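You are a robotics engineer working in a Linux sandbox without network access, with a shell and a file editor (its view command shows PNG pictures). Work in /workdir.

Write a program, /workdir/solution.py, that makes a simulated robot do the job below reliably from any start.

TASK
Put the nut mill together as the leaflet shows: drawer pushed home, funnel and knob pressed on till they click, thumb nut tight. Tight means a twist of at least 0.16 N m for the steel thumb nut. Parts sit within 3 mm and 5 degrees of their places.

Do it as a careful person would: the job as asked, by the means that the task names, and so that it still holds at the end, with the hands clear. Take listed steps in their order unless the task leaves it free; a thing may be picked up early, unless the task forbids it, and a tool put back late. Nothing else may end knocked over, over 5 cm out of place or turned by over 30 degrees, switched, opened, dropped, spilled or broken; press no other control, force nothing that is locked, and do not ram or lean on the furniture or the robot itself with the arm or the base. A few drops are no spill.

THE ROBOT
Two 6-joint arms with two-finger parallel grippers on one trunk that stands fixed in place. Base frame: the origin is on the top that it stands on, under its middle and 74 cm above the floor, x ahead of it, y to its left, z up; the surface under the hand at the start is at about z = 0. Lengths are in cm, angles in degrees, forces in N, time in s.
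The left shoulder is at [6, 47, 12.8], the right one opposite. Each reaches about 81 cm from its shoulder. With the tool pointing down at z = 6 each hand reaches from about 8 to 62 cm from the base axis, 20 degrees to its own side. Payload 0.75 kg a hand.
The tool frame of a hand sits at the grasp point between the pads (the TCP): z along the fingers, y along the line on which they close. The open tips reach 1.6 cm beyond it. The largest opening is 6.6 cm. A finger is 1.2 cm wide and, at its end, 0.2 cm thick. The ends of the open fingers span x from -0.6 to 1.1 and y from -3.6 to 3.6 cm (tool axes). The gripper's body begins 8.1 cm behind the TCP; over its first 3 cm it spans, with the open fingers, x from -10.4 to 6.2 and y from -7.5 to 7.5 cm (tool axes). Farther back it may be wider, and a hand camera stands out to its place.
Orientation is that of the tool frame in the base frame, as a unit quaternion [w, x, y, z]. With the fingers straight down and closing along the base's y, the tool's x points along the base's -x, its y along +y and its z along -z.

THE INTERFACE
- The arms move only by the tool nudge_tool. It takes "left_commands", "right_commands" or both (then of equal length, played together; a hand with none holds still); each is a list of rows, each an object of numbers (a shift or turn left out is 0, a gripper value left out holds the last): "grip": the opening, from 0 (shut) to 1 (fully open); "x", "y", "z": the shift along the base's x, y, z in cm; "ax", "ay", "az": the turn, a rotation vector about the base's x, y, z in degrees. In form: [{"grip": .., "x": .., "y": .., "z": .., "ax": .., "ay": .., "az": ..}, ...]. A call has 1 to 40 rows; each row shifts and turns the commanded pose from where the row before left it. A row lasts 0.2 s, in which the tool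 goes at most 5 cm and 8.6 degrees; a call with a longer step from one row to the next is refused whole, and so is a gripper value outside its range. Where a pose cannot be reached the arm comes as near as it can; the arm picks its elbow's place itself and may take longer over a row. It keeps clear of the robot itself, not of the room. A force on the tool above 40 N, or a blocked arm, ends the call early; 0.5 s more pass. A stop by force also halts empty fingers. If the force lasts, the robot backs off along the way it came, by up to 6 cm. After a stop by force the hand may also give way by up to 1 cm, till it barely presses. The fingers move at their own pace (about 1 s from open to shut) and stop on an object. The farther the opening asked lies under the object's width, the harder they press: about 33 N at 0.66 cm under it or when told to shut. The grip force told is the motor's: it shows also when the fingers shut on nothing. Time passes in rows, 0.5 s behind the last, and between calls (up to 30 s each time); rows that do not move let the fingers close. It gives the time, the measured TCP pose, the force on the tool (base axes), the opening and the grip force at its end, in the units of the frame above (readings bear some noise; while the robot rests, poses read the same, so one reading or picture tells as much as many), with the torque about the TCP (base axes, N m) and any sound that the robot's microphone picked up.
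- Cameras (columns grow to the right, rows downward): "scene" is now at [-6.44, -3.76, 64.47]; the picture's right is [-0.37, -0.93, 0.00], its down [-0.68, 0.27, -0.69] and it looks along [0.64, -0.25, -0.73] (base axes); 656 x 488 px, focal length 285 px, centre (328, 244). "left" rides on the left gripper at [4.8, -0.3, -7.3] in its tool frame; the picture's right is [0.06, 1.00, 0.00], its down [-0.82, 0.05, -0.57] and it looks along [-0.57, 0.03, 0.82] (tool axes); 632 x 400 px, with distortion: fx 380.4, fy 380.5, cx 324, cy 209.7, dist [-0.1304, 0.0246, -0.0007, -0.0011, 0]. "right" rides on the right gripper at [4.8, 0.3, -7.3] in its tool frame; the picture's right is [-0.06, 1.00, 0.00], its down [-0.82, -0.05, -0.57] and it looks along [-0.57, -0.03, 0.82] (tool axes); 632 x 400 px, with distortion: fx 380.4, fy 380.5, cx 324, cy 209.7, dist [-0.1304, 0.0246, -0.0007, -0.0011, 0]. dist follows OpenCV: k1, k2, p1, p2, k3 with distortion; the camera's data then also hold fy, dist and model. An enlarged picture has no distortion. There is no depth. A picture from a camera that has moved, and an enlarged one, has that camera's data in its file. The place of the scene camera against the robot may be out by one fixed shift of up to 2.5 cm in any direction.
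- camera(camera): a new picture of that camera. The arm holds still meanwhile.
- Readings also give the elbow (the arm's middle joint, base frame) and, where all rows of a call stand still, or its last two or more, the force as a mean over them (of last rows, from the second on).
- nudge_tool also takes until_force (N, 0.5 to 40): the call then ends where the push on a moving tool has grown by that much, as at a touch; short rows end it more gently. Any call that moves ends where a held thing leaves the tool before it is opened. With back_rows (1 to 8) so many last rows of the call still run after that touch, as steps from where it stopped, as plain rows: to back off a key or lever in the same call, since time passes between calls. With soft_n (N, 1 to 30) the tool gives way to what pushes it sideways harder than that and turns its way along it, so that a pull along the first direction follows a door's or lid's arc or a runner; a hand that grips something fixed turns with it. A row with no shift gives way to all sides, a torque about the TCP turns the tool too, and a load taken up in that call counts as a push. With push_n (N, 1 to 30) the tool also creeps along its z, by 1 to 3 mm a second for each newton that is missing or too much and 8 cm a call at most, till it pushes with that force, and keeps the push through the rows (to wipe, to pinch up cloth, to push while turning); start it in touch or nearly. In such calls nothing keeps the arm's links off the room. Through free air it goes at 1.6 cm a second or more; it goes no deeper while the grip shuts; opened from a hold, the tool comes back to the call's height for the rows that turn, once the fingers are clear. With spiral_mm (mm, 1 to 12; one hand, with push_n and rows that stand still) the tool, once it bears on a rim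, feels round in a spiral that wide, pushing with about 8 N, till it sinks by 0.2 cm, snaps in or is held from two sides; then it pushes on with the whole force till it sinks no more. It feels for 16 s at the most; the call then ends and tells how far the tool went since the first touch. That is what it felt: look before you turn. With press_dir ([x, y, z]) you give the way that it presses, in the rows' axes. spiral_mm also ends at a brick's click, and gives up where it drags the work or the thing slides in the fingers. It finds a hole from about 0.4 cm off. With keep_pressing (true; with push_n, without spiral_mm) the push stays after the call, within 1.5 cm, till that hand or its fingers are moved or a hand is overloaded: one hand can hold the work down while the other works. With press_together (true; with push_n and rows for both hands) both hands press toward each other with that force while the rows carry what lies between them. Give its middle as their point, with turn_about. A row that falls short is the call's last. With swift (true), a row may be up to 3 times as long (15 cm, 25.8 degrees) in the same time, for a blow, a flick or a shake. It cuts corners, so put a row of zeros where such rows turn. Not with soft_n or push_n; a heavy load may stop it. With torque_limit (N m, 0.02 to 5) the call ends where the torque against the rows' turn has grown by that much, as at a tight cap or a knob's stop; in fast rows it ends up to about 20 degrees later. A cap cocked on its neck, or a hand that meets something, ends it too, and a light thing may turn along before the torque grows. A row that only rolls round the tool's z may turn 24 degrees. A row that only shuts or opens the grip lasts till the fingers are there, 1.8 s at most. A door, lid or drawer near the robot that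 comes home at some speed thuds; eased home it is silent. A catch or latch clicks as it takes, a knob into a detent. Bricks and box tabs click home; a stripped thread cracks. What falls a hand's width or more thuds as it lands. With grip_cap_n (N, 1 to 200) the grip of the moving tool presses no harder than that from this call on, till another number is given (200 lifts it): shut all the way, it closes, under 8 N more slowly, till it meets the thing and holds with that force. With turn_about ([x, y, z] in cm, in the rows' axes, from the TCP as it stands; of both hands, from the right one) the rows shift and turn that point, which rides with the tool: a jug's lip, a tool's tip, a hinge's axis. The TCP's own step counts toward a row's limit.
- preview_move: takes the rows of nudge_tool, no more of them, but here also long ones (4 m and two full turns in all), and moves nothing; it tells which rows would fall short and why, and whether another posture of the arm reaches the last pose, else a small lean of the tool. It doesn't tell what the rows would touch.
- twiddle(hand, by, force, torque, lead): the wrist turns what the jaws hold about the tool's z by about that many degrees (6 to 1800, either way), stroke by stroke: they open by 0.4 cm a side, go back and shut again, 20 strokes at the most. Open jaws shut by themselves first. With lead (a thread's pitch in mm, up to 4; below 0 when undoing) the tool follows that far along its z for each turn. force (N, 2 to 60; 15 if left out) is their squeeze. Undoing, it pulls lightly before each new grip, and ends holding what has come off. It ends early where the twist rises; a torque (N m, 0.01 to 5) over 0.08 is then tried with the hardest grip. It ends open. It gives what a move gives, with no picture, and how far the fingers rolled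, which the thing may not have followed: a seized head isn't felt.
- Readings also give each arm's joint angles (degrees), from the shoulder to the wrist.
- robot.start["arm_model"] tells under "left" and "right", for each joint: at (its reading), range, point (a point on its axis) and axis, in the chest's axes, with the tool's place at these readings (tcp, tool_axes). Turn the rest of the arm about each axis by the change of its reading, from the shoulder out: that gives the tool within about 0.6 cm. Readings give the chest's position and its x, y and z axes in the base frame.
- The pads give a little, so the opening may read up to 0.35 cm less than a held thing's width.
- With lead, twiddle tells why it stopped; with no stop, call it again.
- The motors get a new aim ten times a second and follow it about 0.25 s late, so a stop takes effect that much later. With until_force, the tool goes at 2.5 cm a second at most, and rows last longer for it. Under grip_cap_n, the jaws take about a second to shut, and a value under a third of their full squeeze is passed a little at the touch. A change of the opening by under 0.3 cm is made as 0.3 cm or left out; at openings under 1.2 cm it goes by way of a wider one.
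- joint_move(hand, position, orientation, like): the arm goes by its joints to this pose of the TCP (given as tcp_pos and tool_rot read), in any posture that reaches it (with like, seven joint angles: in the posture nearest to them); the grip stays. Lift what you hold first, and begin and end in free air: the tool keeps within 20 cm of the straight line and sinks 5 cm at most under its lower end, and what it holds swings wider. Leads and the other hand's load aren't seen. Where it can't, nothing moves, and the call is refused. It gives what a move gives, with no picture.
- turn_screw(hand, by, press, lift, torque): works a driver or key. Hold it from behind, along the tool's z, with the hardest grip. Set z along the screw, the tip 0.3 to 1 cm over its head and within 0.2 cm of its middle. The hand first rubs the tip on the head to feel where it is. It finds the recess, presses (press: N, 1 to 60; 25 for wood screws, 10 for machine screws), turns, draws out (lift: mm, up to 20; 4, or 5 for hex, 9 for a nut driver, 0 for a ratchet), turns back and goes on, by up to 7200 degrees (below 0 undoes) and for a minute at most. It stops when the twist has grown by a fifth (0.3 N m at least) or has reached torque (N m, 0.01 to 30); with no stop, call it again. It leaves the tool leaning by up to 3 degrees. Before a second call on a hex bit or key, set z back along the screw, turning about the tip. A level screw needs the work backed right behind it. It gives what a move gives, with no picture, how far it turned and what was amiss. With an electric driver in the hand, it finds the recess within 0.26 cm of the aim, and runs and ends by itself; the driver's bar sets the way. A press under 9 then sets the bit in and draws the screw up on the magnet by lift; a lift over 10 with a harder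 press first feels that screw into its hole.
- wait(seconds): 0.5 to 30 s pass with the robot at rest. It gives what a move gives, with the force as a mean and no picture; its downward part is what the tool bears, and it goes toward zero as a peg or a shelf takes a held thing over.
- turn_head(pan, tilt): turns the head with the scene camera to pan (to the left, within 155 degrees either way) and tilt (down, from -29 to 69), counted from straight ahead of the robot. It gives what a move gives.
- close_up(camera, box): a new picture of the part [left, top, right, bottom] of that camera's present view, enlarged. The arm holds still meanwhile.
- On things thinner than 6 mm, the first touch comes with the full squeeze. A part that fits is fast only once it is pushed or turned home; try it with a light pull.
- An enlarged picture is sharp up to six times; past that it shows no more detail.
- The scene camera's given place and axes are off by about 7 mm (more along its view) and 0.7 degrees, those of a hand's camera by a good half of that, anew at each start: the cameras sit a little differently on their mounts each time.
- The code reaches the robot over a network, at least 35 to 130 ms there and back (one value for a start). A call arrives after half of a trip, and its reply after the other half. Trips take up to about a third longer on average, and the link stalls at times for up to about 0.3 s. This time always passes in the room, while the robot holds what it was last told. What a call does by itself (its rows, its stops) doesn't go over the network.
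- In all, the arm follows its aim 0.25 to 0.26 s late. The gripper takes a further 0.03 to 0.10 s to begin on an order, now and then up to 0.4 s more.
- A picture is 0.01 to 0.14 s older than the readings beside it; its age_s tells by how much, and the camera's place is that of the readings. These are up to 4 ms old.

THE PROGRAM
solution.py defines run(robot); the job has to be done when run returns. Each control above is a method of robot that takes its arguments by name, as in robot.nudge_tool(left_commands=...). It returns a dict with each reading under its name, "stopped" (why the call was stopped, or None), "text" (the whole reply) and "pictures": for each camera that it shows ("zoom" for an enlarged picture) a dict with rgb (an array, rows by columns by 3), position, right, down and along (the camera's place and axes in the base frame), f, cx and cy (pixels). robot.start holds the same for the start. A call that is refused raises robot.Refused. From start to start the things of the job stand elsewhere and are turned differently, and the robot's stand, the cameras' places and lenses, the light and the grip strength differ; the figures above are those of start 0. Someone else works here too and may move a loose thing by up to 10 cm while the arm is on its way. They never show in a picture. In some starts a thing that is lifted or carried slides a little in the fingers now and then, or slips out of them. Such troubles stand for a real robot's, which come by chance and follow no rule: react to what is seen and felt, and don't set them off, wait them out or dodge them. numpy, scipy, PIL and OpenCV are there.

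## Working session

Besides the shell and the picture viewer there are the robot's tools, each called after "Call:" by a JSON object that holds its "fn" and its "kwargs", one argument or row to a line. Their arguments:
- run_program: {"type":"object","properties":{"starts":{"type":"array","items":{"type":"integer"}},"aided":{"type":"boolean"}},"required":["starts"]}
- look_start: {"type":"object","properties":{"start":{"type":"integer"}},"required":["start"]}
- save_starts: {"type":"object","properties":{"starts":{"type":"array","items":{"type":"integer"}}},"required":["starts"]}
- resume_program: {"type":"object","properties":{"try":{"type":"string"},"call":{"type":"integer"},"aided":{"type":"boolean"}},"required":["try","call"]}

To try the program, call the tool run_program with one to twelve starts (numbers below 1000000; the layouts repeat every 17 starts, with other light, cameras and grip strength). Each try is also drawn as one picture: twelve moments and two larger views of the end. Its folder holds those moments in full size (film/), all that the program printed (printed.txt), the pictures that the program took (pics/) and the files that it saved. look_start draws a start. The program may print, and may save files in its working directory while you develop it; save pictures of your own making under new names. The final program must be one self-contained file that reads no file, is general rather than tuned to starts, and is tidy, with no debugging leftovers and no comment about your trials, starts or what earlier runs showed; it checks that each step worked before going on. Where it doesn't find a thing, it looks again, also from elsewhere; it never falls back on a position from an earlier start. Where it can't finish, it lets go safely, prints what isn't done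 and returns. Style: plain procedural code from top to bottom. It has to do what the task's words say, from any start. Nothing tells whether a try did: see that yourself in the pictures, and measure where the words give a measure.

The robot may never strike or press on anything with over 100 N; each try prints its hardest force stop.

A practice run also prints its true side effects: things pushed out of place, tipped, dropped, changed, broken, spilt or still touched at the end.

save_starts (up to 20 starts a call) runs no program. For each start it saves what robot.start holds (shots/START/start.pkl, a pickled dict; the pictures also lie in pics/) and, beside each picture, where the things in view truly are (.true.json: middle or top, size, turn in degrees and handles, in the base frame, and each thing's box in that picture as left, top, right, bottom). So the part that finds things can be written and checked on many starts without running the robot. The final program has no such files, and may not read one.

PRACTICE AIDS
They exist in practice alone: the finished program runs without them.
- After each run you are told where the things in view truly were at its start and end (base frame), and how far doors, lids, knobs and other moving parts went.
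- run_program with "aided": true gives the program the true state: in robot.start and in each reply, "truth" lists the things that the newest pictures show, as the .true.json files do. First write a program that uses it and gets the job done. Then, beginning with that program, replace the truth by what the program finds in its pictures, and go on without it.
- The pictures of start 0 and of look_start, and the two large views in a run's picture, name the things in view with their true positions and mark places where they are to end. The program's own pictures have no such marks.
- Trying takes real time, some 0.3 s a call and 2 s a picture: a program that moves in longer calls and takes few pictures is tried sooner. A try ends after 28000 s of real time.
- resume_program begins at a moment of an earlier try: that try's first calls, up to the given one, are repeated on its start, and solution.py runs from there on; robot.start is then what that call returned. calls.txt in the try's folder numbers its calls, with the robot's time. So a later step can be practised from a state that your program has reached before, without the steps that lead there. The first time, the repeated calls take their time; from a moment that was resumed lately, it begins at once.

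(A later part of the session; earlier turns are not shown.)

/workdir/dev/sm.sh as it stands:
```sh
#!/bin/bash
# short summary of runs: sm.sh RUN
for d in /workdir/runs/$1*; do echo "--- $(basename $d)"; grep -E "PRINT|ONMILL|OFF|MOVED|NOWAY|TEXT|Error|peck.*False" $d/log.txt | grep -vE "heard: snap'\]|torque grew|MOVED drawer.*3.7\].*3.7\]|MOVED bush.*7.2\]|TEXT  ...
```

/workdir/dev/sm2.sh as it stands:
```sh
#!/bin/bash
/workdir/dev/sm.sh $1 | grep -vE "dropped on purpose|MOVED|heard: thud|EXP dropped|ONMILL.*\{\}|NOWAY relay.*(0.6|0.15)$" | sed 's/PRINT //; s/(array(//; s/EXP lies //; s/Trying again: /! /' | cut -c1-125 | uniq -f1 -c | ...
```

```bash
cd /workdir; cat src/d_parts.py src/h_hold.py
```

```text
# ---------------------------------------------------------------- the mill and its parts
# The mill's frame lies on the table under the shaft, with x toward the mill's back.

SHAFT_TOP = 18.5
SHAFT = [lathe([(0, 7.47), (0.4, 7.47), (0.4, 18.28), (0.29, SHAFT_TOP), (0, SHAFT_TOP)], step=0.06)]
COLLAR = [lathe([(3.295, 7.47), (3.295, 9.43), (2.91, 9.43), (2.91, 7.47)], step=0.1, slot=0.7, crease=0.3)]
MILL = [block((-14.8, 6.98), (-7.5, 7.5), (0, 1.36), rounding=0.27),
        block((-5.81, 5.81), (-6.01, 6.01), (6.02, 7.47), rounding=0.18,
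              pocket=((-2, 2), (-2, 2), (6.3, 7.47)), inner=0),
        block((-5.45, 5.49), (4.64, 5.59), (1.36, 6.02), rounding=0.1),
        block((-5.45, 5.49), (-5.59, -4.64), (1.36, 6.02), rounding=0.1),
        block((4.7, 5.49), (-4.64, 4.64), (1.36, 6.02), outline=0)] + COLLAR + SHAFT
MILL_POINTS = surface_points(MILL)
FOOT_FACE = [block((-14.4, 6.6), (-7.1, 7.1), (1.3, 1.36))]
LEDGES = np.array([[(-10.2, 0, 1.36), (4.8, 7.5, 0)], [(0, 0, 7.47), (5.8, 6.0, 0)]])  # middle and half size

SHAPES = {
    'drawer': [block((-0.73, 0), (-5.4, 5.4), (0, 4.5), step=0.15, rounding=0.15, crease=0.3),
               block((0, 10.11), (-4.48, 4.48), (0, 4.32), step=0.15, rounding=0.1, crease=0.3,
                     pocket=((0.575, 9.6), (-3.97, 3.97), (0.5, 4.32))),
               lathe([(0, 0.73), (0.52, 0.73), (0.52, 1.85), (0.97, 1.85), (0.97, 2.74), (0.87, 2.84), (0, 2.84)],
                     step=0.08, place=shift(z=2.5) @ turn(y=-90))],
    'bush': [lathe([(0.457, 0), (0.755, 0), (0.805, 0.05), (0.805, 0.95), (0.755, 1), (0.457, 1)], step=0.04)],
    'ring': [lathe([(1.89, 0), (2.82, 0), (2.82, 3), (2.44, 3)], step=0.08),
             block((2.7, 3.26), (-0.42, 0.42), (0.38, 2.01), step=0.08, crease=1),
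             block((-3.26, -2.7), (-0.42, 0.42), (0.38, 2.01), step=0.08, crease=1)],
    'cone': [lathe([(0, 0), (1.73, 0), (1.11, 2.83), (1.11, 7.24), (0, 7.24)], step=0.08, sides=0.5),
             block((-0.69, 0.69), (-0.69, 0.69), (7.24, 8.66), step=0.06, rounding=0.06, crease=0.5),
             circle(0.47, 8.66), circle(0.47, 0)],
    'funnel': [lathe([(3.5, 0), (3.82, 0), (3.82, 3.4), (5.82, 6.43), (5.55, 6.43), (3.45, 3.35),
                      (2.37, 3.35), (2.37, 3.1), (3.5, 3.1)], step=0.12)],
    'crank': [block((-1.48, 1.48), (-1.48, 1.48), (0, 1.39), step=0.08, rounding=0.06, crease=0.5,
                    pocket=((-0.77, 0.77), (-0.77, 0.77), (0, 1.39))),
              block((1.48, 9.6), (-0.88, 0.88), (0, 0.99), step=0.1, rounding=0.08, crease=0.3),
              lathe([(0, 0.99), (0.38, 0.99), (0.38, 2.09), (0.28, 2.24), (0, 2.24)], step=0.05, place=shift(8.53))],
    'washer': [lathe([(0.453, 0), (1.25, 0), (1.3, 0.05), (1.3, 0.75), (1.25, 0.8), (0.453, 0.8)], step=0.04)],
    'nut': [lathe([(0.433, 0), (0.88, 0), (0.88, 0.5), (1.475, 0.5), (1.475, 1.6), (0.433, 1.6)], step=0.04)],
    'knob': [lathe([(0, 0), (0.88, 0), (0.88, 0.85), (1.25, 1.5), (1.35, 2.13), (1.25, 2.73), (0.85, 3.1), (0, 3.1)],
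                   step=0.05, crease=0)]}
POINTS = {name: surface_points(shape) for name, shape in SHAPES.items()}

# Per part, in the leaflet's order: its place on the mill and the turn after which it looks the same
# (0 if it is round). Then three heights above its place: where it clears the shaft or pin, where
# it enters its close fit, and below which it is surely in that fit.
PIN = shift(8.53, 0, 0.99)
DROOP = shift(1.1) @ turn(y=4) @ shift(-1.1)
SEATS = {'drawer': shift(-5.53, 0, 1.36), 'bush': shift(z=6.7), 'ring': standing(0, 0, 90, 7.47),
         'cone': shift(z=7.7), 'funnel': shift(z=7.47), 'crank': standing(0, 0, -90, 14.94),
         'washer': shift(z=16.36), 'nut': shift(z=17.2), 'knob': standing(0, 0, -90, 14.94) @ DROOP @ PIN}
PERIOD = {'drawer': 360, 'bush': 0, 'ring': 180, 'cone': 90, 'funnel': 0, 'crank': 360,
          'washer': 0, 'nut': 0, 'knob': 0}
ENTRY = {name: SHAFT_TOP - seat[2, 3] for name, seat in SEATS.items()} | {'drawer': 0.0, 'knob': 1.25}
GATE = ENTRY | {'ring': 1.96, 'funnel': 1.96, 'crank': 1.42}
ENTERED = {'bush': 10.5, 'ring': 0.6, 'cone': 8.0, 'funnel': 0.9, 'crank': 0.6, 'washer': 1.3, 'nut': 1.05, 'knob': 0.6}

# The leans at which a part lies still once it has tipped over, and one from which it falls back on its base.
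TIPPED = {'drawer': (), 'bush': (90,), 'ring': (90, 180), 'cone': (95,), 'funnel': (72.7,), 'crank': (90, -90),
          'washer': (90,), 'nut': (90, 180), 'knob': (76, 180)}
SELF_RIGHTING = {'drawer': 0, 'bush': 25, 'ring': 15, 'cone': 0, 'funnel': 0, 'crank': 50,
                 'washer': 30, 'nut': 20, 'knob': 6}
FALLS_ON_ITS_SIDE = 103


def is_tipped(pose):
    return lean(pose) > 55


def is_upside_down(pose):
    return bool(lean(pose) > 135)


def period(name, pose):
    """The turn about the vertical after which a part in this pose looks the same (0 if it is round)."""
    return PERIOD[name] if abs(pose[2, 2]) > 0.75 else 360


def underside(name, pose):
    return min(moved(pose @ solid.place, solid.rows[:, :3])[:, 2].min() for solid in SHAPES[name])


def on_floor(name, pose, floor=0.0):
    return shift(z=floor - underside(name, pose)) @ pose


def middle_of(name, pose):
    return moved(pose, POINTS[name].mean(0))


def resting(name, angle=0.0):
    """The pose of a part that leans so on the table, with its middle over the origin."""
    if name == 'crank':
        attitude = turn(y=4.2 * abs(angle) / 90) @ turn(x=angle)
    else:
        attitude = turn(x=angle) @ turn(z=45 * (angle > 0))
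    cloud = moved(attitude, POINTS[name])
    return shift(*-(cloud.min(0) + cloud.max(0))[:2] / 2) @ on_floor(name, attitude)


def settled(name, pose):
    """The pose in which a part comes to rest on the table when it is let go like this."""
    angle = min(np.abs(TIPPED[name]), key=lambda each: abs(each - lean(pose))) if is_tipped(pose) else 0
    axis = unit(np.cross((0, 0, 1), pose[:3, 2]))
    return on_floor(name, turn_about(middle_of(name, pose), *(angle - lean(pose)) * axis) @ pose)


# ---------------------------------------------------------------- the gripper and its grasps

FULL_OPENING = 6.6
TIP = 1.45
PAD_MIDDLE = 0.28
PADS = shift(PAD_MIDDLE, 0, TIP - 0.5)
MARGINS = (0.6, 0.15, -0.3)


def finger_edges(width):
    """The straight outlines that the fingers show to their own camera."""
    lines = [((0.59, 0, 1.37), (-0.06, 0, 1.37), 12), ((-0.16, 0.005, 1.24), (-2.06, 0.537, -3.95), 60),
             ((0.9, 0.205, 1.27), (1.45, 1.484, -1.55), 50)]
    return [wire((np.linspace(a, b, count) + [0, width / 2, 0]) * [1, side, 1])
            for a, b, count in lines for side in (-1, 1)]


def finger_screens(width):
    """What the fingers hide from their own camera."""
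    near, outer, far = (0.78, -0.03, 1.48), (0.98, 0.2, 1.48), (-0.3, -0.03, 1.48)
    notch, bump, root = (2.2, 0.42, -4.35), (2.8, 0.48, -4.95), (2.6, 0.5, -6.8)
    heel, flank, beside = (-3.0, 0.7, -6.8), (2.1, 2.9, -4.35), (2.8, 5, -4.95)
    corners = [(near, far, heel), (near, heel, notch), (notch, heel, root), (notch, root, bump),
               (near, outer, flank), (near, flank, notch), (bump, beside, root), (beside, (2.6, 5, -6.8), root)]
    return [screen(*(np.add(each, [0, width / 2, 0]) * [1, side, 1])) for each in corners for side in (-1, 1)]


def hand_hulls(width, margin):
    """Tapered boxes that enclose the hand, its body with a margin: x0, x1, y0, y1, z at the back and at the front."""
    half = width / 2
    body = [[(-3.2, 3.2, -7.6, 7.6, -13), (-3.2, 3.2, -7.6, 7.6, -8.1)],
            [(-10.5, -3, -2, 2, -14.5), (-10.5, -3, -2, 2, -8.1)],
            [(2, 9.4, -2.6, 2.6, -15), (2, 7.2, -2.2, 2.2, -6.2)],
            [(-3.9, 3.9, -3.9, 3.9, -24), (-3.9, 3.9, -3.9, 3.9, -12)]]
    hulls = list(body + margin * np.array([-1, 1, -1, 1, 0]))
    for (back, front) in [((-1.8, 1.6, 0.45, 2.3, -3.2), (-0.25, 0.9, 0, 0.2, 1.55)),
                          ((-2.8, 3.0, 0.6, 4.1, -8.1), (-1.8, 2.6, 0.45, 2.4, -3.2))]:
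        hulls.append([(x0, x1, half + y0, half + y1, z) for x0, x1, y0, y1, z in (back, front)])
        hulls.append([(x0, x1, -half - y1, -half - y0, z) for x0, x1, y0, y1, z in (back, front)])
    return np.array(hulls, float)


def pinch(point, width, depth, yaw, tilt=0.0, roll=0.0, cant=0.0, spare=1.6, pad=PAD_MIDDLE, cost=0.0, approach=2.0):
    """A grasp: the tool's pose in the part's frame, with the tips `depth` past the point.

    The fingers come on canted against the faces that they take, and these square up as they close.
    """
    pose, closed = (turn(z=yaw) @ shift(*point) @ turn(x=angle) @ turn(y=180 + tilt) @ shift(-pad, 0, depth - TIP)
                    for angle in (roll + cant, roll))
    return SimpleNamespace(pose=pose, closed=closed, width=width, opening=min(width + spare, FULL_OPENING),
                           cost=cost + abs(tilt) / 15 + abs(cant) / 5, approach=approach + depth - 0.5)


def flipped(grasp):
    """The same hold with the hand turned half way round."""
    half_turn = shift(PAD_MIDDLE) @ turn(z=180) @ shift(-PAD_MIDDLE)
    return SimpleNamespace(**{**vars(grasp), 'pose': grasp.pose @ half_turn, 'closed': grasp.closed @ half_turn})


# Where the round parts are taken across: the height, their width there and how far the tips go past it.
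WAISTS = {'bush': (0.6, 1.61, 0.35), 'ring': (2.5, 5.64, 0.35), 'cone': (6.0, 2.22, 0.8), 'washer': (0.55, 2.6, 0.33),
          'nut': (1.0, 2.94, 0.7), 'knob': (2.13, 2.7, 0.6)}


def grasps(name, fitting):
    """The holds in which a part can be fitted, or the wider choice for just carrying it."""
    round_about = range(0, 360, 15)
    tilts = (0,) if fitting else (0, -15, 15, -30, 30, -45, 45)
    if name == 'drawer':
        holds = [pinch((side, -0.08, 3.4), 1.3, 1.0, -90, tilt) for side in (-2.3, 2.3) for tilt in tilts]
        if not fitting:
            holds += [pinch((5, side, 3.4), 0.5, 1.0, 0, tilt, cost=1) for side in (-4.22, 4.22) for tilt in tilts]
            holds += [pinch((0, 9.85, 3.4), 0.5, 1.0, -90, tilt, cost=2) for tilt in tilts]
        return holds + [flipped(hold) for hold in holds]
    if name == 'funnel':
        holds = [pinch((0, 5.15, 5.62), 0.25, 0.9, yaw, tilt, roll=-34) for yaw in round_about for tilt in tilts]
        return holds + [flipped(hold) for hold in holds]
    if name == 'crank':
        holds = [pinch((0, 0, 0.8), 2.96, 0.55 - abs(tilt) / 150, 0, tilt) for tilt in tilts]
        if not fitting:
            holds += [pinch((along, 0, 0.65), 1.76, 0.4 - abs(tilt) / 150 - abs(cant) / 75, 0, tilt, cant=cant,
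                            spare=1.1, cost=abs(along - 3.4) / 3)
                      for along in (3.4, 6.2) for tilt in tilts[:5] for cant in (0, -8, 8, -16, 16)]
        return holds + [flipped(hold) for hold in holds]
    height, width, depth = WAISTS[name]
    if name == 'cone':
        return [pinch((0, 0, height), width, depth, yaw, tilt, approach=4.0)
                for yaw in round_about for tilt in {*tilts, -15, 15}]
    pad = 0.0 if fitting and name == 'nut' else PAD_MIDDLE
    return [pinch((0, 0, height), width, depth - abs(tilt) / 150, yaw, tilt, pad=pad)
            for yaw in round_about for tilt in tilts]


def carrying_grasps(name, pose):
    """The holds for moving a part; one that has tipped over is taken by its sides and aslant, to be swung up."""
    if name == 'crank' and is_tipped(pose):
        holds = [pinch((along, 0, 0.5), 0.99, 0.1, 0, tilt, roll=-90 * np.sign(pose[2, 1]), cost=along - 3.4)
                 for along in (3.4, 4.8) for tilt in (0, -15, 15)]
        return holds + [flipped(hold) for hold in holds]
    if not is_tipped(pose) or name not in WAISTS:
        return grasps(name, False)
    height, width, depth = WAISTS[name]
    if is_upside_down(pose):
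        height, best = height - (1.0 if name == 'ring' else 0.4), lean(pose) - 40
    else:
        height, best = height * (0.8 if name in ('ring', 'cone') else 1.0), lean(pose) - 33
    holds = [pinch((0, 0, height), width, depth, yaw, tilt, cost=abs(abs(tilt) - best) / 8 - abs(tilt) / 15)
             for yaw in range(0, 360, 15) for tilt in range(-175, 180, 10)]
    return [hold for hold in holds if abs((pose @ hold.pose)[2, 1]) < 0.14 and (pose @ hold.pose)[2, 2] < -0.6]


# ---------------------------------------------------------------- choosing a hold

HOVER = 6.0
DOWN = np.array([0, 0, -1.0])


def turned_seats(job, name):
    """The poses in which a part is in its place."""
    seat = job.mill @ SEATS[name]
    if name == 'crank' and 'cone' in job.fitted:
        seat = seat @ turn(z=wrap(heading(job.place['cone']) - heading(seat), 90))
    if name == 'knob' and 'crank' in job.fitted:
        seat = job.place['crank'] @ PIN
    return [seat @ turn(z=yaw) for yaw in range(0, 360, PERIOD[name] or 20)]


def nearest_seat(job, name, pose):
    return min(turned_seats(job, name), key=lambda seat: abs(wrap(heading(seat) - heading(pose))))


def short_of_seat(job, name, pose=None):
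    """How far out along its way in a part sits on the mill; None if it is elsewhere."""
    pose = job.place[name] if pose is None else pose
    x, y, z = moved(inverse(turned_seats(job, name)[0]), pose[:3, 3])
    if name == 'drawer':
        return -x if -10 < x < 1 and np.hypot(y, z) < 0.8 else None
    return z if np.hypot(x, y) < 0.7 and -1 < z < ENTRY[name] + 0.1 else None


def way_in(name, seat):
    """The poses through which a part is led, from above to where it is let go."""
    if name == 'drawer':
        return [seat @ shift(-13, 0, 3), seat @ shift(-11.6, 0, 0.1), seat @ shift(-5.5, 0, 0.1)]
    heights = ENTRY[name] + (3.5 if name == 'knob' else 2.0), ENTRY[name], 2.7 if name == 'bush' else 0.0
    return [seat @ shift(z=height) for height in heights]


def strain(arm, poses, width, points, least):
    """How awkward these poses of the tool are; infinite if one is barred."""
    hulls, worst = hand_hulls(width, arm.job.margin), 0.0
    for pose in poses:
        angles = angles_for(arm, pose)
        room = clearance(arm, angles, hulls, points, low=True)
        if room < least:
            return np.inf
        spare = np.minimum(angles - JOINT_LOW, JOINT_HIGH - angles)
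        worst = max(worst, 2 * np.exp(-spare / 8).sum() + abs(angles[5]) / 150 + 3 * max(0.0, 1 - room))
    return worst


def pick_strain(arm, pose, grasp, points, least=0.3):
    """How awkward it is to take a part so, counting against it holds like those that have failed."""
    at = pose @ grasp.pose
    cost = strain(arm, [at, at @ shift(z=-2.5), shift(z=4) @ at], grasp.opening, points, least)
    if np.isinf(cost):
        return cost
    cost += 2 * sum(pose_gap(at, failed) < 3.5 for failed in arm.failed)
    return cost + strain(arm, [at @ shift(z=-HOVER)], FULL_OPENING, points, 2.5 * least) / 2


def best_seat(arm, name, grip, width, least=0.0):
    """The least strain of fitting a part that sits so in the hand, and the seat for that."""
    points = obstacles(arm.job, without=name)
    return min(((strain(arm, [pose @ inverse(grip) for pose in way_in(name, seat)], width, points, least), seat)
                for seat in turned_seats(arm.job, name)), key=lambda item: item[0])


def fitting_grasp(job, name, pose):
    """The best hold in which the right hand can take a part from this pose and fit it, or None."""
    arm, best, least = job.right, None, np.inf
    points = np.vstack([obstacles(job, without=name), moved(pose, POINTS[name])])
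    options = [(grasp.cost + pick_strain(arm, pose, grasp, points), grasp) for grasp in grasps(name, True)]
    for cost, grasp in sorted(options, key=lambda item: item[0]):
        if cost >= least or (best is not None and not PERIOD[name] and name != 'funnel'):
            break
        cost += best_seat(arm, name, inverse(grasp.pose), grasp.width)[0]
        if cost < least:
            best, least = grasp, cost
    return best


def free_spots(job, name, angle):
    """Poses on bare table for a part that leans so, in a list for each spot; the handy and roomy spots first."""
    front = -15 if name == 'drawer' or 'drawer' in job.fitted else -28
    lane = moved(job.mill, table_grid((front, -8), (8, 9), 2.0).reshape(-1, 3))
    others = np.vstack([obstacles(job, without=name), job.specks, lane,
                        *(middle_of(other, pose) for other, pose in job.place.items() if other != name)])
    others = np.unique(np.round(others[:, :2] * 2), axis=0) / 2
    rest, yaws, spots = resting(name, angle), range(0, 360, 30), []
    half = moved(rest, POINTS[name]).max(0)[:2]
    for x, y in itertools.product(range(6, 46, 3), range(-48, 15, 3)):
        near = others[np.linalg.norm(others - (x, y), axis=1) < np.hypot(*half) + 5] - (x, y)
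        rooms = [np.linalg.norm((np.abs(near @ turn(z=yaw)[:2, :2]) - half).clip(0), axis=1).min(initial=5) for yaw in yaws]
        poses = [standing(x, y, yaw) @ rest for yaw, room in zip(yaws, rooms) if room > max(2.0, np.median(rooms) - 1.5)]
        if poses:
            spots.append((np.hypot(x - 15, y + 8) / 12 - np.median(rooms), poses))
    return [poses for _, poses in sorted(spots, key=lambda spot: spot[0])]


def set_down_leans(name, pose):
    """The leans at which a part that was taken from this pose may be put down, the best first."""
    if not is_tipped(pose):
        return [0]
    if name == 'crank':
        return [np.sign(pose[2, 1]) * SELF_RIGHTING[name]]
    return [SELF_RIGHTING[name], TIPPED[name][0]] + [FALLS_ON_ITS_SIDE, 180] * is_upside_down(pose)


def rolled_to(name, spot, hold):
    """A spot at which a round part leans, with the part rolled so that the hand in this hold is on its upper side."""
    if name == 'crank' or not 1 < lean(spot) < 179:
        return spot
    down, along = -spot[2, :2], hold[:2, 2]
    return spot @ turn(z=np.degrees(np.arctan2(*down[::-1]) - np.arctan2(*along[::-1])))


def is_handy(job, name, pose):
    """Whether the right hand can fit a part from this pose or, if it has tipped over, can swing it up."""
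    if not is_tipped(pose) or name not in WAISTS:
        return fitting_grasp(job, name, pose) is not None
    points, steepest = obstacles(job, without=name), 0.72 if is_upside_down(pose) else -0.6
    return any(pick_strain(job.right, pose, grasp, points) < 3
               for grasp in carrying_grasps(name, pose) if grasp.pose[2, 2] < steepest)


def plan_relay(job, name):
    """An arm, a hold and a free spot by which a part can be brought to where it is handy; or None."""
    pose, others = job.place[name], obstacles(job, without=name)
    points = np.vstack([others, moved(pose, POINTS[name])])
    options = [(grasp.cost + pick_strain(arm, pose, grasp, points) + (arm is job.left), arm, grasp)
               for arm in (job.right, job.left) if arm.sightings for grasp in carrying_grasps(name, pose)]
    options = sorted((option for option in options if np.isfinite(option[0])), key=lambda option: option[0])
    for angle in set_down_leans(name, pose):
        spots = free_spots(job, name, angle)[:40]
        for _, arm, grasp in options[:12] + options[12::4]:
            for poses in spots:
                choices = [rolled_to(name, spot, grasp.pose) for spot in poses]
                costs = [pick_strain(arm, spot, grasp, others) for spot in choices]
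                for index in np.argsort(costs)[:3]:
                    if costs[index] < 4 and is_handy(job, name, settled(name, choices[index])):
                        return arm, grasp, choices[index]
    return None


# ---------------------------------------------------------------- taking and putting down

def look_closely(arm, name):
    """Refine a part's pose with the hand's camera."""
    job, pose = arm.job, arm.job.place[name]
    view = hand_view(arm, padded(moved(pose, POINTS[name]), 1.8))
    view.blockers += things_in_sight(job, without=name)
    fit = fit_near(view, name, pose, 1.5, sink=0.25)
    if (job.upset or fit.support < 0.7) and short_of_seat(job, name) is None:
        spot = *middle_of(name, pose)[:2], underside(name, pose)
        other = fit_any_way(job, view, name, spot, 1.5 + np.ptp(POINTS[name]) / 2)
        fit = other if other.merit > 1.1 * fit.merit else fit
    if fit.support < 0.5:
        job.mirages[name].append(job.place.pop(name)[:2, 3])
        raise Trouble(f'the {name} is not where it was')
    job.place[name] = spun(view, name, fit).pose


def fit_in_hand(view, name, grip):
    """The best fit of a held part; one that has slid in the fingers has to show clearly better."""
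    shape, pads, expected = SHAPES[name], view.tool @ PADS, view.tool @ grip
    spin = 4.0 if name in ('ring', 'cone') else 0.5
    roll = 0.4 if name in ('drawer', 'crank') else 1.0
    fit = best_fit((fit_shape([view], shape, expected, [0.3, 0.04, 0.15, roll, 3.0, spin], reaches, pads)
                    for reaches in ((6, 4, 3), (12, 8, 5, 3), (24, 16, 10, 6, 4, 3))), by='score')
    if fit.support > 0.85 and fit.score > 0.5:
        return fit
    slides = [shift(z=-0.3), shift(z=0.4), shift(z=0.9), shift(0.4), shift(-0.4), turn(x=5 * roll), turn(x=-5 * roll),
              *(turn(y=sign * pitch) for pitch in (7, 18, 32, 48, 64) for sign in (-1, 1))]
    slid = best_fit((fit_shape([view], shape, pads @ slide @ inverse(pads) @ expected, [0.5, 0.1, 0.5, 4 * roll ** 2, 8, spin + 1.5],
                               (20, 14, 10, 6, 4, 3), pads) for slide in slides), by='score')
    return slid if slid.score > (1.0 if slid.support > fit.support + 0.1 else 1.12) * fit.score else fit


def measure_grip(arm):
    """Measure how the part sits between the fingers."""
    name = arm.held
    view = hand_view(arm, padded(moved(tool(arm) @ arm.grip, POINTS[name]), 1.0))
    view.blockers += things_in_sight(arm.job)
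    fit = fit_in_hand(view, name, arm.grip)
    if opening(arm) < 0.5 * arm.grasp.width - 0.3 or (name == 'funnel' and fit.support < 0.4):
        arm.held = None
        raise Trouble(f'the {name} is not in the hand')
    if fit.support > 0.45:
        arm.grip = inverse(view.tool) @ spun(view, name, fit).pose
    return fit


def squared_up(grip, grasp, name):
    """A part's pose in the hand once the closing fingers have centred and aligned it."""
    x, _, z, _, pitch, spin = numbers(inverse(PADS) @ grip @ grasp.pose @ PADS)
    return PADS @ motion([x, 0, z, 0, pitch, spin * (name in ('ring', 'cone'))]) @ inverse(grasp.closed @ PADS)


def close_on(arm, name, grasp):
    """Go to a part, look at it and close the fingers on it in this hold."""
    job = arm.job
    stand_back(other_arm(arm))
    planned, arm.fitting = job.place[name] @ grasp.pose, False
    travel(arm, planned @ shift(z=-HOVER))
    if opening(arm) < FULL_OPENING - 0.3:
        set_opening(arm, FULL_OPENING)
    arm.failed.append(planned)
    look_closely(arm, name)
    pose = shift(z=max(0.0, -underside(name, job.place[name]))) @ job.place[name]
    if pose_gap(planned, pose @ grasp.pose) > 2.5 or np.isinf(pick_strain(arm, pose, grasp, obstacles(job), 0.05)):
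        raise Surprise(f'the {name} needs another hold')
    goal = arm.failed[-1] = job.place[name] @ grasp.pose
    set_opening(arm, grasp.opening)
    glide(arm, goal @ shift(z=-grasp.approach))
    settle(arm, goal @ shift(z=0.3 - grasp.approach), aside=0.15, height=0.3, tries=4)
    if not advance(arm, goal @ shift(z=-0.2), goal[:3, 2], 0.8):
        raise Trouble(f'the fingers met something on their way to the {name}')
    settle(arm, goal, aside=0.1, height=0.15)
    set_opening(arm, 0.0, grip_cap_n=200)
    arm.held, arm.grasp, arm.taken_from = name, grasp, job.place.pop(name)
    job.mirages[name].clear()
    arm.grip = squared_up(inverse(tool(arm)) @ arm.taken_from, grasp, name)


def take(arm, name, grasp):
    """Take a part in this hold and lift it clear."""
    lift = 7.0 if short_of_seat(arm.job, name) is None else max(7.0, ENTRY[name] + 1.5)
    close_on(arm, name, grasp)
    glide(arm, shift(z=lift) @ tool(arm))
    measure_grip(arm)
    arm.failed.pop()


def carrying(arm, pose):
    """The tool's pose that has the held part at this pose."""
    return pose @ inverse(arm.grip)


def let_go(arm, distance):
    """Open the fingers and draw them off the part."""
    name, pose = arm.held, tool(arm) @ arm.grip
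    arm.job.place[name], arm.held = pose, None
    set_opening(arm, min(opening(arm) + 1.2, FULL_OPENING))
    back_off(arm, distance)


def back_off(arm, distance):
    glide(arm, tool(arm) @ shift(z=-distance), step=1.0)


def set_down_pose(arm, poses):
    """The least strain of putting the held part down in one of these poses, the tool's pose for that, and the spot.

    Where the part has slid in the fingers the hand makes up for that as far as it can, and the table does the rest.
    """
    points, options = obstacles(arm.job), []
    for share, each in itertools.product((0, 0.5, 1), poses):
        hold = inverse(between(arm.grip, inverse(arm.grasp.closed), share))
        spot = rolled_to(arm.held, each, hold)
        goal = shift(z=-max(0.0, underside(arm.held, spot @ hold @ arm.grip))) @ spot @ hold
        way = [shift(z=0.3) @ goal, shift(z=4) @ goal, goal @ shift(z=-5)]
        options.append((share + strain(arm, way, opening(arm) + 1.2, points, 0.2), goal, spot))
    return min(options, key=lambda option: option[0])


def put_down(arm, wanted=None):
    """Put what the hand holds down on the wanted spot or, failing that, on the next handy one."""
    job, name = arm.job, arm.held
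    if wanted is None:
        measure_grip(arm)
    spots = (poses for angle in set_down_leans(name, arm.taken_from) for poses in free_spots(job, name, angle))
    for poses in itertools.chain([] if wanted is None else [[wanted]], spots):
        cost, goal, spot = set_down_pose(arm, poses)
        if cost < 5:
            travel(arm, shift(z=4 - underside(name, goal @ arm.grip)) @ goal)
            measure_grip(arm)
            cost, goal, spot = set_down_pose(arm, [spot])
        if cost < 5:
            if advance(arm, shift(z=1.0) @ goal, DOWN, 1.0):
                advance(arm, goal, DOWN, 0.3)
            if underside(name, tool(arm) @ arm.grip) < 0.75:
                let_go(arm, arm.grasp.approach + 2)
                job.place[name] = settled(name, job.place[name])
                return
            glide(arm, shift(z=5) @ tool(arm))
            job.specks = np.vstack([job.specks, moved(spot, POINTS[name])])
    raise Trouble(f'there is no free spot for the {name}')


def relay(job, name):
    """Bring a part to a free spot within easy reach of the right hand, with less margin where room is scarce."""
    try:
        for job.margin in MARGINS:
            plan = plan_relay(job, name)
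            if plan is not None:
                arm, grasp, spot = plan
                take(arm, name, grasp)
                put_down(arm, spot)
                return True
        return False
    finally:
        job.margin = MARGINS[0]
```

```bash
cd /workdir; cat src/g_find.py
```

```text
# ---------------------------------------------------------------- finding the parts

WORK_AREA = np.array([[-3.0, -58.0], [58.0, 30.0]])
HEAP_SLOPE = 1.4
KNOWN, TABLE, WARM, SHADE, DARK, PALE = range(6)
WARM_PARTS = ('drawer', 'bush', 'knob')


def in_work_area(points):
    return np.all((WORK_AREA[0] < points[..., :2]) & (points[..., :2] < WORK_AREA[1]), axis=-1)


def table_grid(low, high, step):
    x, y = np.meshgrid(np.arange(low[0], high[0], step), np.arange(low[1], high[1], step), indexing='ij')
    return np.dstack([x, y, 0 * x])


def silhouette(view, things, grow=0.0):
    """The pixels that these things cover, each of their solids taken `grow` larger."""
    mask = np.zeros(view.rgb.shape[:2], np.uint8)
    for shape, pose in things:
        for solid in shape:
            if solid.kind in ('block', 'lathe'):
                spots = pixels(view, padded(moved(pose @ solid.place, solid.rows[:, :3]), grow))
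                cv2.fillConvexPoly(mask, cv2.convexHull(np.round(spots).astype(np.int32)), 1)
    return mask > 0


def tones(view, known):
    """For each pixel whether it has the table's colour, even in deep shade, or a warm, dark or pale one."""
    spots = pixels(view, table_grid(*WORK_AREA, 1.0).reshape(-1, 3))
    spots = spots[in_picture(view, spots)]
    columns, rows = np.round(spots).astype(int).T
    logs = np.log(view.soft + 6)
    table = logs[rows, columns][~known[rows, columns]]
    if len(table) < 30:
        return np.full(known.shape, KNOWN)
    for _ in range(3):
        tint = np.abs((table - np.median(table, 0)) @ [1, 0, -1])
        table = table[tint <= np.quantile(tint, 0.75)]
    red, green, blue = np.moveaxis(logs - np.median(table, 0), 2, 0)
    tinted = np.hypot((red - green) / 0.1, (blue - green) / 0.15)
    odd = tinted + np.maximum(-green - 0.6, green - 0.3).clip(0) * 3
    return np.select([known, odd < 1, red - blue > 0.15, green > -0.55, tinted < 1], [KNOWN, TABLE, WARM, PALE, SHADE], DARK)


def stands_free(tone, mask):
    """Whether some table shows round these pixels, as it does not round a drawing on a sheet."""
    inner, outer = (cv2.dilate(mask.astype(np.uint8), np.ones((size, size))) > 0 for size in (5, 11))
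    return np.isin(tone[outer & ~inner], (KNOWN, TABLE, SHADE)).mean() > 0.25


def tidied(mask, gap):
    """A mask without its specks and with its narrow gaps closed."""
    solid = ndimage.binary_opening(mask, np.ones((2, 2)))
    return cv2.morphologyEx(solid.astype(np.uint8), cv2.MORPH_CLOSE, np.ones((gap, gap)))


def slid_poses(view, name, poses, radius):
    """The best places for a part that rests as in one of these poses, within a radius of them: (score, pose, blur)."""
    scale = view.focal[0] / np.linalg.norm(middle_of(name, poses[0]) - view.pose[:3, 3])
    shrink, found = max(1, round(scale / (14 if np.ptp(POINTS[name]) < 6 else 8))), []
    for score, pose, slide in slide_search(view, SHAPES[name], poses, radius * scale, shrink):
        middle = middle_of(name, pose)
        spot = ground_spot(view, pixels(view, middle) + slide, middle[2])[0]
        found.append((score, shift(*spot - middle) @ pose, shrink))
    return found


def fit_among(view, name, poses, radius, slack):
    """The best fit of a part that rests as in one of these poses, within a radius of them."""
    return best_fit((fit_shape([view], SHAPES[name], pose, slack, (3 * blur + 3, 2 * blur + 2, 4, 3),
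                               about=shift(*middle_of(name, pose)))
                     for _, pose, blur in slid_poses(view, name, poses, radius)), by='merit')


def fit_near(view, name, pose, radius, yaws=None, sink=0.05):
    """The best fit of a part that rests as in this pose, turned by one of the yaws and within a radius of it."""
    yaws = yaws or (range(-8, 9, 2) if period(name, pose) else [0])
    turned = [turn_about(middle_of(name, pose), z=yaw) @ pose for yaw in yaws]
    return fit_among(view, name, turned, radius, [1, 1, sink, 0, 0, 10 * (len(yaws) > 1)])


def spun(view, name, fit):
    """A fit turned to where the ring's lugs, the cone's square or the crank's arm show best.

    A part that has tipped over may roll, so only its support is taken from that turn.
    """
    if name == 'crank' and fit.support > 0.4:
        other = best_fit((fit_shape([view], SHAPES[name], fit.pose @ turn(z=yaw), [0.1, 0.1, 0.05, 0, 0, 3], (8, 5, 3))
                          for yaw in (90, 180, 270)), by='merit')
        fit = other if other.merit > 1.15 * fit.merit + 3 else fit
    if name in ('ring', 'cone') and fit.support > 0.4:
        body, marks = SHAPES[name][:1], [solid for solid in SHAPES[name] if solid.kind == 'block']
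        sight = SimpleNamespace(**{**vars(view), 'blockers': view.blockers + [(body, fit.pose)]})
        turns = [fit_shape([sight], marks, fit.pose @ turn(z=wrap(yaw, PERIOD[name])), [0, 0, 0, 0, 0, 3], (5, 3))
                 for yaw in range(0, PERIOD[name], 5)]
        best = max(turns, key=lambda each: (each.support - 0.5) * each.count + 2 * (each is turns[0]))
        pose = fit.pose if is_tipped(fit.pose) else best.pose
        fit = fit_shape([view], SHAPES[name], best.pose, [0.05, 0.05, 0.05, 0, 0, 0], (3,))
        fit.pose = pose
    return fit


def is_beside_something(job, name, pose, gap):
    others = np.vstack([moved(at, POINTS[other]) for other, at in job.place.items() if other != name]
                       + [moved(job.mill, MILL_POINTS), ROBOT_POINTS])
    return KDTree(moved(pose, POINTS[name])).query(others, distance_upper_bound=gap)[0].min() < gap


def fit_aslant(view, name, fit, floor):
    """The best fit of a part that is propped up on something, beginning from its level fit."""
    for angles, yaws in (((8, 16, 24, 33), (-10, -5, 0, 5, 10)), ((3, 7), (-2, 0, 2))):
        middle = middle_of(name, fit.pose)
        swings = [turn_about(middle, *angle * turn(z=way)[:3, 0]) @ turn_about(middle, z=yaw) for angle in angles
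                  for way in range(0, 360, 30) for yaw in (yaws if period(name, fit.pose) else [0])]
        poses = [on_floor(name, swing @ fit.pose, floor) for swing in swings]
        other = fit_among(view, name, poses, 1 + np.ptp(POINTS[name]) / 5, [1, 1, 0.15, 3, 3, 3])
        fit = best_fit([fit, other], by='merit')
    return spun(view, name, fit)


def ways_to_rest(job, name, spot):
    """The poses in which a part may rest on a spot, and the yaws to try each at; after a mishap it may have tipped."""
    poses = [shift(*spot) @ resting(name, angle) for angle in (0, *TIPPED[name] * job.upset)]
    return [(pose, range(0, period(name, pose) or 1, 5 if np.ptp(POINTS[name]) > 10 else 10)) for pose in poses]


def fit_any_way(job, view, name, spot, radius):
    """The best fit of a part that rests near a spot, in whichever way."""
    fits = []
    for pose, yaws in ways_to_rest(job, name, spot):
        fit = fit_near(view, name, pose, radius, yaws)
        if fit.support > 0.35:
            fit = spun(view, name, best_fit([fit, fit_near(view, name, fit.pose, 1.0, sink=0.15)], by='merit'))
            if job.upset and fit.support < 0.85 and is_beside_something(job, name, fit.pose, 2.5):
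                other = fit_aslant(view, name, fit, spot[2])
                if (other.support > max(0.7, fit.support + 0.1) and other.merit > 1.25 * fit.merit
                        and is_beside_something(job, name, other.pose, 1.5)):
                    fit = other
            fit.merit *= 0.85 if is_tipped(pose) else 1.0
            fits.append(fit)
    return best_fit(fits, by='merit')


def missing_parts(job):
    return [name for name in SEATS if name not in (*job.place, job.left.held, job.right.held)]


def spot_part(job, view, name, patch):
    """The best fit of a part to a patch of the table; its support counts for less where little of it shows."""
    height, eye, middle = POINTS[name][:, 2].mean(), view.pose[:3, 3], patch.mean(0)
    radius = np.linalg.norm(patch - middle, axis=1).max() + 1.0 + height
    fit = fit_any_way(job, view, name, middle + (eye - middle) * [1, 1, 0] * height / eye[2], radius)
    if fit.support > 0.4:
        whole = len(visible_edges(SimpleNamespace(**{**vars(view), 'blockers': []}), SHAPES[name], fit.pose).point)
        shown = fit.count / (whole + 1) * in_picture(view, pixels(view, moved(fit.pose, POINTS[name]))).mean()
        fit.support *= min(1.0, 0.4 + shown) * in_work_area(fit.pose[:3, 3])
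    return fit


def patches(view, tone):
    """The patches of one tone in the work area, as points on the table: large ones first, but huge ones last."""
    found = []
    for kinds in ((WARM,), (SHADE, DARK), (PALE,)):
        count, labels = cv2.connectedComponents(tidied(np.isin(tone, kinds), 5))
        for label in range(1, count):
            patch = ground_spot(view, np.argwhere(labels == label)[:, ::-1], 0.0)
            each = (np.linalg.norm(patch.mean(0) - view.pose[:3, 3]) / view.focal[0]) ** 2
            inside = patch[in_work_area(patch)]
            if len(inside) * each > 0.4 and stands_free(tone, labels == label):
                found.append((len(patch) * each, WARM in kinds, inside, each))
    return [item[1:] for item in sorted(found, key=lambda item: (item[0] > 200, -item[0]))]


def is_mirage(job, name, pose):
    """Whether a hand has twice looked for the part there in vain."""
    return sum(np.linalg.norm(pose[:2, 3] - spot) < 2 for spot in job.mirages[name]) >= 2


def is_credible(job, view, tone, name, fit, spots=None):
    """Whether a fit has the part's tone, and either clear edges or the extent of the patch with these pixels.

    The cone mirrors the table and may have any tone.
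    """
    if fit.support < 0.6 or fit.merit < 15 or is_mirage(job, name, fit.pose):
        return False
    thing = [(SHAPES[name], fit.pose)]
    outline = silhouette(view, thing)
    shown = tone[outline & (tone != KNOWN)]
    toned = name == 'cone' or np.sum(shown == WARM if name in WARM_PARTS else shown > WARM) > len(shown) / 4
    covers = spots is not None and silhouette(view, thing, 0.25)[spots[:, 1], spots[:, 0]].mean() > 0.85
    clear = fit.support > 0.7 and fit.score > 0.42
    return toned and stands_free(tone, outline) and (clear or covers and fit.score > 0.36)


def among_things(job, view):
    """A view in which the known things hide what lies behind them, and their own edges do not count."""
    things = things_in_sight(job)
    bare = silhouette(view, [(FOOT_FACE, job.mill)]) & ~silhouette(view, [(MILL[1:], job.mill)] + things[1:], 0.1)
    return SimpleNamespace(**{**vars(view), 'blockers': view.blockers + things,
                              'free': view.free * (bare | ~silhouette(view, things, 0.1))})


def outlines(job, view, tone, name):
    """The few poses in which a part's outline shows best on the open table, away from known and large things."""
    _, labels, stats, _ = cv2.connectedComponentsWithStats(tidied(tone > TABLE, 5))
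    large = (labels > 0) & (stats[labels, cv2.CC_STAT_AREA] * (view.pose[2, 3] / view.focal[0]) ** 2 > 40)
    view = among_things(job, view)
    view.free *= ~ndimage.binary_dilation(large | (tone == KNOWN), iterations=2)
    found, best = [], []
    for spot in table_grid(WORK_AREA[0] + 4, WORK_AREA[1], 10.0).reshape(-1, 3):
        if in_picture(view, pixels(view, spot), -20):
            for pose, yaws in ways_to_rest(job, name, spot):
                found += slid_poses(view, name, [turn_about(spot, z=yaw) @ pose for yaw in yaws[::2]], 7)
    for score, pose, _ in sorted(found, key=lambda each: -each[0]):
        apart = all(np.linalg.norm((pose - other)[:2, 3]) > 2 for other in best)
        best += [pose] * bool(score > 0.17 and apart and in_work_area(pose[:3, 3]))
    return best[:3]


def note_part(job, view, tone, name, pose):
    job.place[name] = pose
    tone[silhouette(view, [(SHAPES[name], pose)], 0.35)] = KNOWN


def spot_parts(job, view, look):
    """Look closely, by `look`, for the missing parts: at each patch that is not table, then at likely outlines."""
    tone = tones(view, silhouette(view, view.blockers + things_in_sight(job), 0.35) | (view.free < 1))
    for warm, patch, pixel_area in patches(view, tone):
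        close = None
        while True:
            spots = np.round(pixels(view, patch)).astype(int).clip(0, view.size - 1)
            unexplained = tone[spots[:, 1], spots[:, 0]] != KNOWN
            patch, spots = patch[unexplained], spots[unexplained]
            names = [name for name in missing_parts(job) if (name in WARM_PARTS) == warm
                     and len(patch) * pixel_area > 0.3 + 0.015 * np.ptp(POINTS[name]) ** 2]
            if not names:
                break
            close = close or look(padded(patch, 2.5))
            sight = among_things(job, close)
            fits = {name: spot_part(job, sight, name, patch) for name in names}
            fits = {name: fit for name, fit in fits.items() if is_credible(job, view, tone, name, fit, spots)}
            if not fits:
                break
            name = max(fits, key=lambda each: fits[each].merit)
            note_part(job, view, tone, name, fits[name].pose)
    for name in missing_parts(job):
        for pose in outlines(job, view, tone, name):
            patch = ground_spot(view, pixels(view, moved(pose, POINTS[name])), 0.0)
            fit = spot_part(job, among_things(job, look(padded(patch, 2.5))), name, patch)
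            if is_credible(job, view, tone, name, fit):
                note_part(job, view, tone, name, fit.pose)
                break


def spot_on_mill(job, view):
    """Look for the missing parts on the mill's foot and top, where they may have fallen."""
    things = things_in_sight(job)
    view.blockers, view.free = view.blockers + things, view.free * ~silhouette(view, things[1:] + [(COLLAR, job.mill)], 0.1)
    for name in missing_parts(job):
        fits = []
        for middle, half in LEDGES:
            for side in (-0.5, 0.5):
                fit = fit_any_way(job, view, name, moved(job.mill, middle + half * [0, side, 0]), half[0] + 1)
                if fit.support > 0.7 and not is_mirage(job, name, fit.pose):
                    centre = middle_of(name, inverse(job.mill) @ fit.pose)
                    fits += [fit] * bool(np.all(np.abs(centre - middle)[:2] < half[:2]))
        fit = best_fit(fits, by='merit')
        if fit.score > 0.48 and fit.merit > 25:
            job.place[name] = fit.pose


def map_clutter(job):
    """Take what else stands on the table for heaps that rise from their near edges, and keep their points."""
    view, step = job.overview, 1.0
    low, eye = np.array([-4.0, -56.0]), view.pose[:3, 3]
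    ground = table_grid(low, (108, 66), step)
    spots = pixels(view, ground)
    known = silhouette(view, view.blockers + things_in_sight(job), 0.6)
    strange, covered = (colours(mask.astype(np.float32), spots) > 0.5 for mask in (tones(view, known) > TABLE, known))
    heaps = tidied(strange & in_picture(view, spots), 5)
    _, labels, stats, _ = cv2.connectedComponentsWithStats(heaps)
    areas = stats[labels, cv2.CC_STAT_AREA] * heaps * step ** 2
    large = areas > 300
    for _ in range(30):
        large |= covered & (cv2.dilate(large.astype(np.uint8), np.ones((1, 3))) > 0)
    heaps = large | (areas > 15)
    job.specks = ground[~heaps & (areas > 2)]
    points = ground[heaps]
    inward, depth, inside = unit((eye - points) * [1, 1, 0]), np.full(len(points), step / 2), np.ones(len(points), bool)
    for distance in np.arange(step, 75, step):
        cells = np.round(((points + distance * inward)[:, :2] - low) / step).astype(int)
        inside &= heaps[tuple(np.clip(cells, 0, np.array(heaps.shape) - 1).T)]
        depth += step * inside
    away = np.linalg.norm((eye - points)[:, :2], axis=1)
    points = points + (eye - points) * (depth / (away + eye[2] / HEAP_SLOPE))[:, None]
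    points = points[points[:, 0] < 72]
    job.clutter = np.vstack([points[np.unique(np.round(points / 1.5), axis=0, return_index=True)[1]], ROBOT_POINTS])


def is_still_there(job, name):
    """Whether a loose part shows where it was left; one that is hidden from the scene camera is taken to be there."""
    pose, points = job.place[name], moved(job.place[name], POINTS[name])
    others = job.overview.blockers + things_in_sight(job, without=name)
    if hidden(others, points, job.overview.pose[:3, 3]).mean() > 0.3:
        return True
    view = scene_view(job, padded(points, 2.5))
    view.blockers = others
    fit = spun(view, name, fit_near(view, name, pose, 0.6, sink=0.15))
    return fit.support > 0.6 and fit.score > 0.38 and np.linalg.norm((fit.pose - pose)[:3, 3]) < 1.0


def survey(job, parts=True):
    """With both hands out of the way, find anew the loose parts and the clutter that the scene camera sees."""
    stand_back(job.right)
    stand_back(job.left)
    job.overview = scene_view(job)
    if parts:
        for name in list(job.place):
            if name not in job.fitted and short_of_seat(job, name) is None and not is_still_there(job, name):
                del job.place[name]
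        spot_parts(job, scene_view(job, table_grid(*WORK_AREA, 4.0).reshape(-1, 3)), lambda points: scene_view(job, points))
        if job.upset and missing_parts(job):
            spot_on_mill(job, mill_view(job))
    map_clutter(job)


def cells_in_sight(arm, angles, cells):
    lens = lens_at(arm, pose_at(arm, angles))
    spots = pixels(lens, cells)
    seen = in_picture(lens, spots, 25) & (spots[:, 1] < lens.centre[1])
    seen &= np.linalg.norm(cells - lens.pose[:3, 3], axis=1) < 45
    seen[seen] = ~hidden(things_in_sight(arm.job), cells[seen], lens.pose[:3, 3])
    return seen


def search(job, names):
    """Look for these parts with the hands' cameras, first where the scene camera cannot see; True if all are found."""
    cells = table_grid(*WORK_AREA, 1.5).reshape(-1, 3) + (0, 0, 0.3)
    taken = hidden(things_in_sight(job) + [(ROBOT, np.eye(4))], cells, (30, -15, 1e4))
    cells = cells[~taken & (KDTree(job.clutter[:, :2]).query(cells[:, :2])[0] > 1.5)]
    doubt = np.where(hidden(things_in_sight(job), cells, job.overview.pose[:3, 3]), 1.0, 0.05)
    neighbours = KDTree(cells).query_ball_point(cells, 6)
    for _ in range(12):
        if all(name in job.place for name in names):
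            break
        middle = np.argmax([doubt[near].sum() for near in neighbours])
        options = [(doubt[cells_in_sight(arm, angles, cells)].sum() / (1 + (arm is job.left)), arm, angles)
                   for arm in (job.right, job.left) if arm.sightings and arm.held is None
                   for angles in viewpoints(arm, cells[middle], (24, 32), (-30, -15, 0, 15), (0, 20), 2.5)
                   if pose_at(arm, angles)[2, 3] > 14]
        doubt[neighbours[middle]] *= 0.5
        for _, arm, angles in sorted(options, key=lambda option: -option[0] * job.dice.uniform(0.8, 1.2))[:6]:
            path = clear_path(arm, angles)
            if path:
                stand_back(other_arm(arm))
                play_rows(arm, path)
                set_opening(arm, FULL_OPENING)
                view = hand_view(arm)
                view.blockers.append((ROBOT, np.eye(4)))
                spot_parts(job, view, lambda points: hand_view(arm, points, most=2.0))
                doubt[cells_in_sight(arm, angles, cells)] *= 0.02
                break
    survey(job, parts=False)
    return all(name in job.place for name in names)
```

```bash
cd /workdir; dev/sm2.sh 046 | awk '/046_start79/,/046_start80/' | head -40; dev/sm2.sh 046 | awk '/046_start81/,/046_start82/' | head -50; sed -n 863,867p runs/046_start75/calls.txt | cut -c1-600; grep -m3 "out of reach, appro" runs/046_start75/log.txt | cut -c1-500; cat dev/ov.py
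```

```text
--- 046_start79
[57] OFF ring 0.01 0.21 -0.25 0.00 0.00 -22.19
[132] cone true [1.9 5.5 1.3] tilt 94 | est None
[168] drawer true [22. -9.4 3.7] tilt 0 | est [22. , -9.6, 3.4]), 1)
[316] ring true [41.5 17.1 1.5] tilt 0 | est [41.5, 17.4, 1.2]), 0)
[466] ! the cone cannot be found.
[481] OFF cone -0.25 4.18 2.83 94.24 -27.66 43.14
[481] NOWAY relay cone -0.3
[481] ! the cone is out of reach.
[496] OFF cone -0.38 4.16 3.18 98.18 0.21 19.99
[496] NOWAY relay cone -0.3
[496] ! the cone is out of reach.
      4 [611] ! the cone cannot be found.
[933] OFF cone -0.25 4.18 2.83 94.25 -27.65 43.15
[933] NOWAY relay cone -0.3
[933] ! the cone is out of reach.
[948] OFF cone -0.25 4.18 2.83 94.24 -27.65 43.15
[948] NOWAY relay cone -0.3
[948] ! the cone is out of reach.
[1056] ! the cone cannot be found.
[1058] Not done: the cone could not be put in its place; not fitted: cone, funnel, crank, washer, nut, knob.
--- 046_start80
--- 046_start81
[127] ! the drawer is not where it was.
[181] drawer true [34.2 -5.1 5. ] tilt 90 | est None
      8 [254] ! the drawer cannot be found.
[889] Not done: the drawer could not be put in its place; not fitted: drawer, bush, ring, cone, funnel, crank, washer, nut, k
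--- 046_start82
863 1451.9 s nudge_tool
864 1452.7 s nudge_tool
865 1453.4 s nudge_tool
866 1454.2 s nudge_tool
867 1455.2 s nudge_tool
[863] nudge_tool TEXT None ["right hand out of reach, approached as far as the arm can: row 1 (row 1: the arm would meet the robot's body; short by 0.4 cm and 1.0 degrees)"]
[864] nudge_tool TEXT None ["right hand out of reach, approached as far as the arm can: row 1 (row 1: the arm would meet the robot's body; short by 0.3 cm and 1.0 degrees)"]
[865] nudge_tool TEXT None ["right hand out of reach, approached as far as the arm can: row 1 (row 1: the arm would meet the robot's body; short by 0.4 cm and 1.0 degrees)"]
import sys,cv2,numpy as np,glob
# usage: ov.py rundir cols scale ids...   (o-number overlays, or pNNN for pics/NNN_*.png, fN for film)
d,cols,sc=glob.glob('/workdir/runs/'+sys.argv[1]+'*')[0],int(sys.argv[2]),float(sys.argv[3]); ims=[]
for a in sys.argv[4:]:
    if '-' in a: ids=range(int(a.split('-')[0]),int(a.split('-')[1])+1)
    else: ids=[a]
    for i in ids:
        f=d+'/o%03d.jpg'%int(i) if str(i)[0].isdigit() else glob.glob(d+'/pics/%03d_*.png'%int(i[1:]))[0] if i[0]=='p' else sorted(glob.glob(d+'/film/*'))[int(i[1:])]
        im=cv2.imread(f)
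        if im is not None: ims.append(cv2.resize(im,None,fx=sc,fy=sc,interpolation=cv2.INTER_AREA if sc<1 else cv2.INTER_CUBIC))
w=max(i.shape[1] for i in ims); h=max(i.shape[0] for i in ims)
W=np.zeros((h*((len(ims)+cols-1)//cols),w*cols,3),np.uint8)
for k,i in enumerate(ims): W[k//cols*h:k//cols*h+i.shape[0],k%cols*w:k%cols*w+i.shape[1]]=i
cv2.imwrite('/workdir/pics/a.png',W)
```

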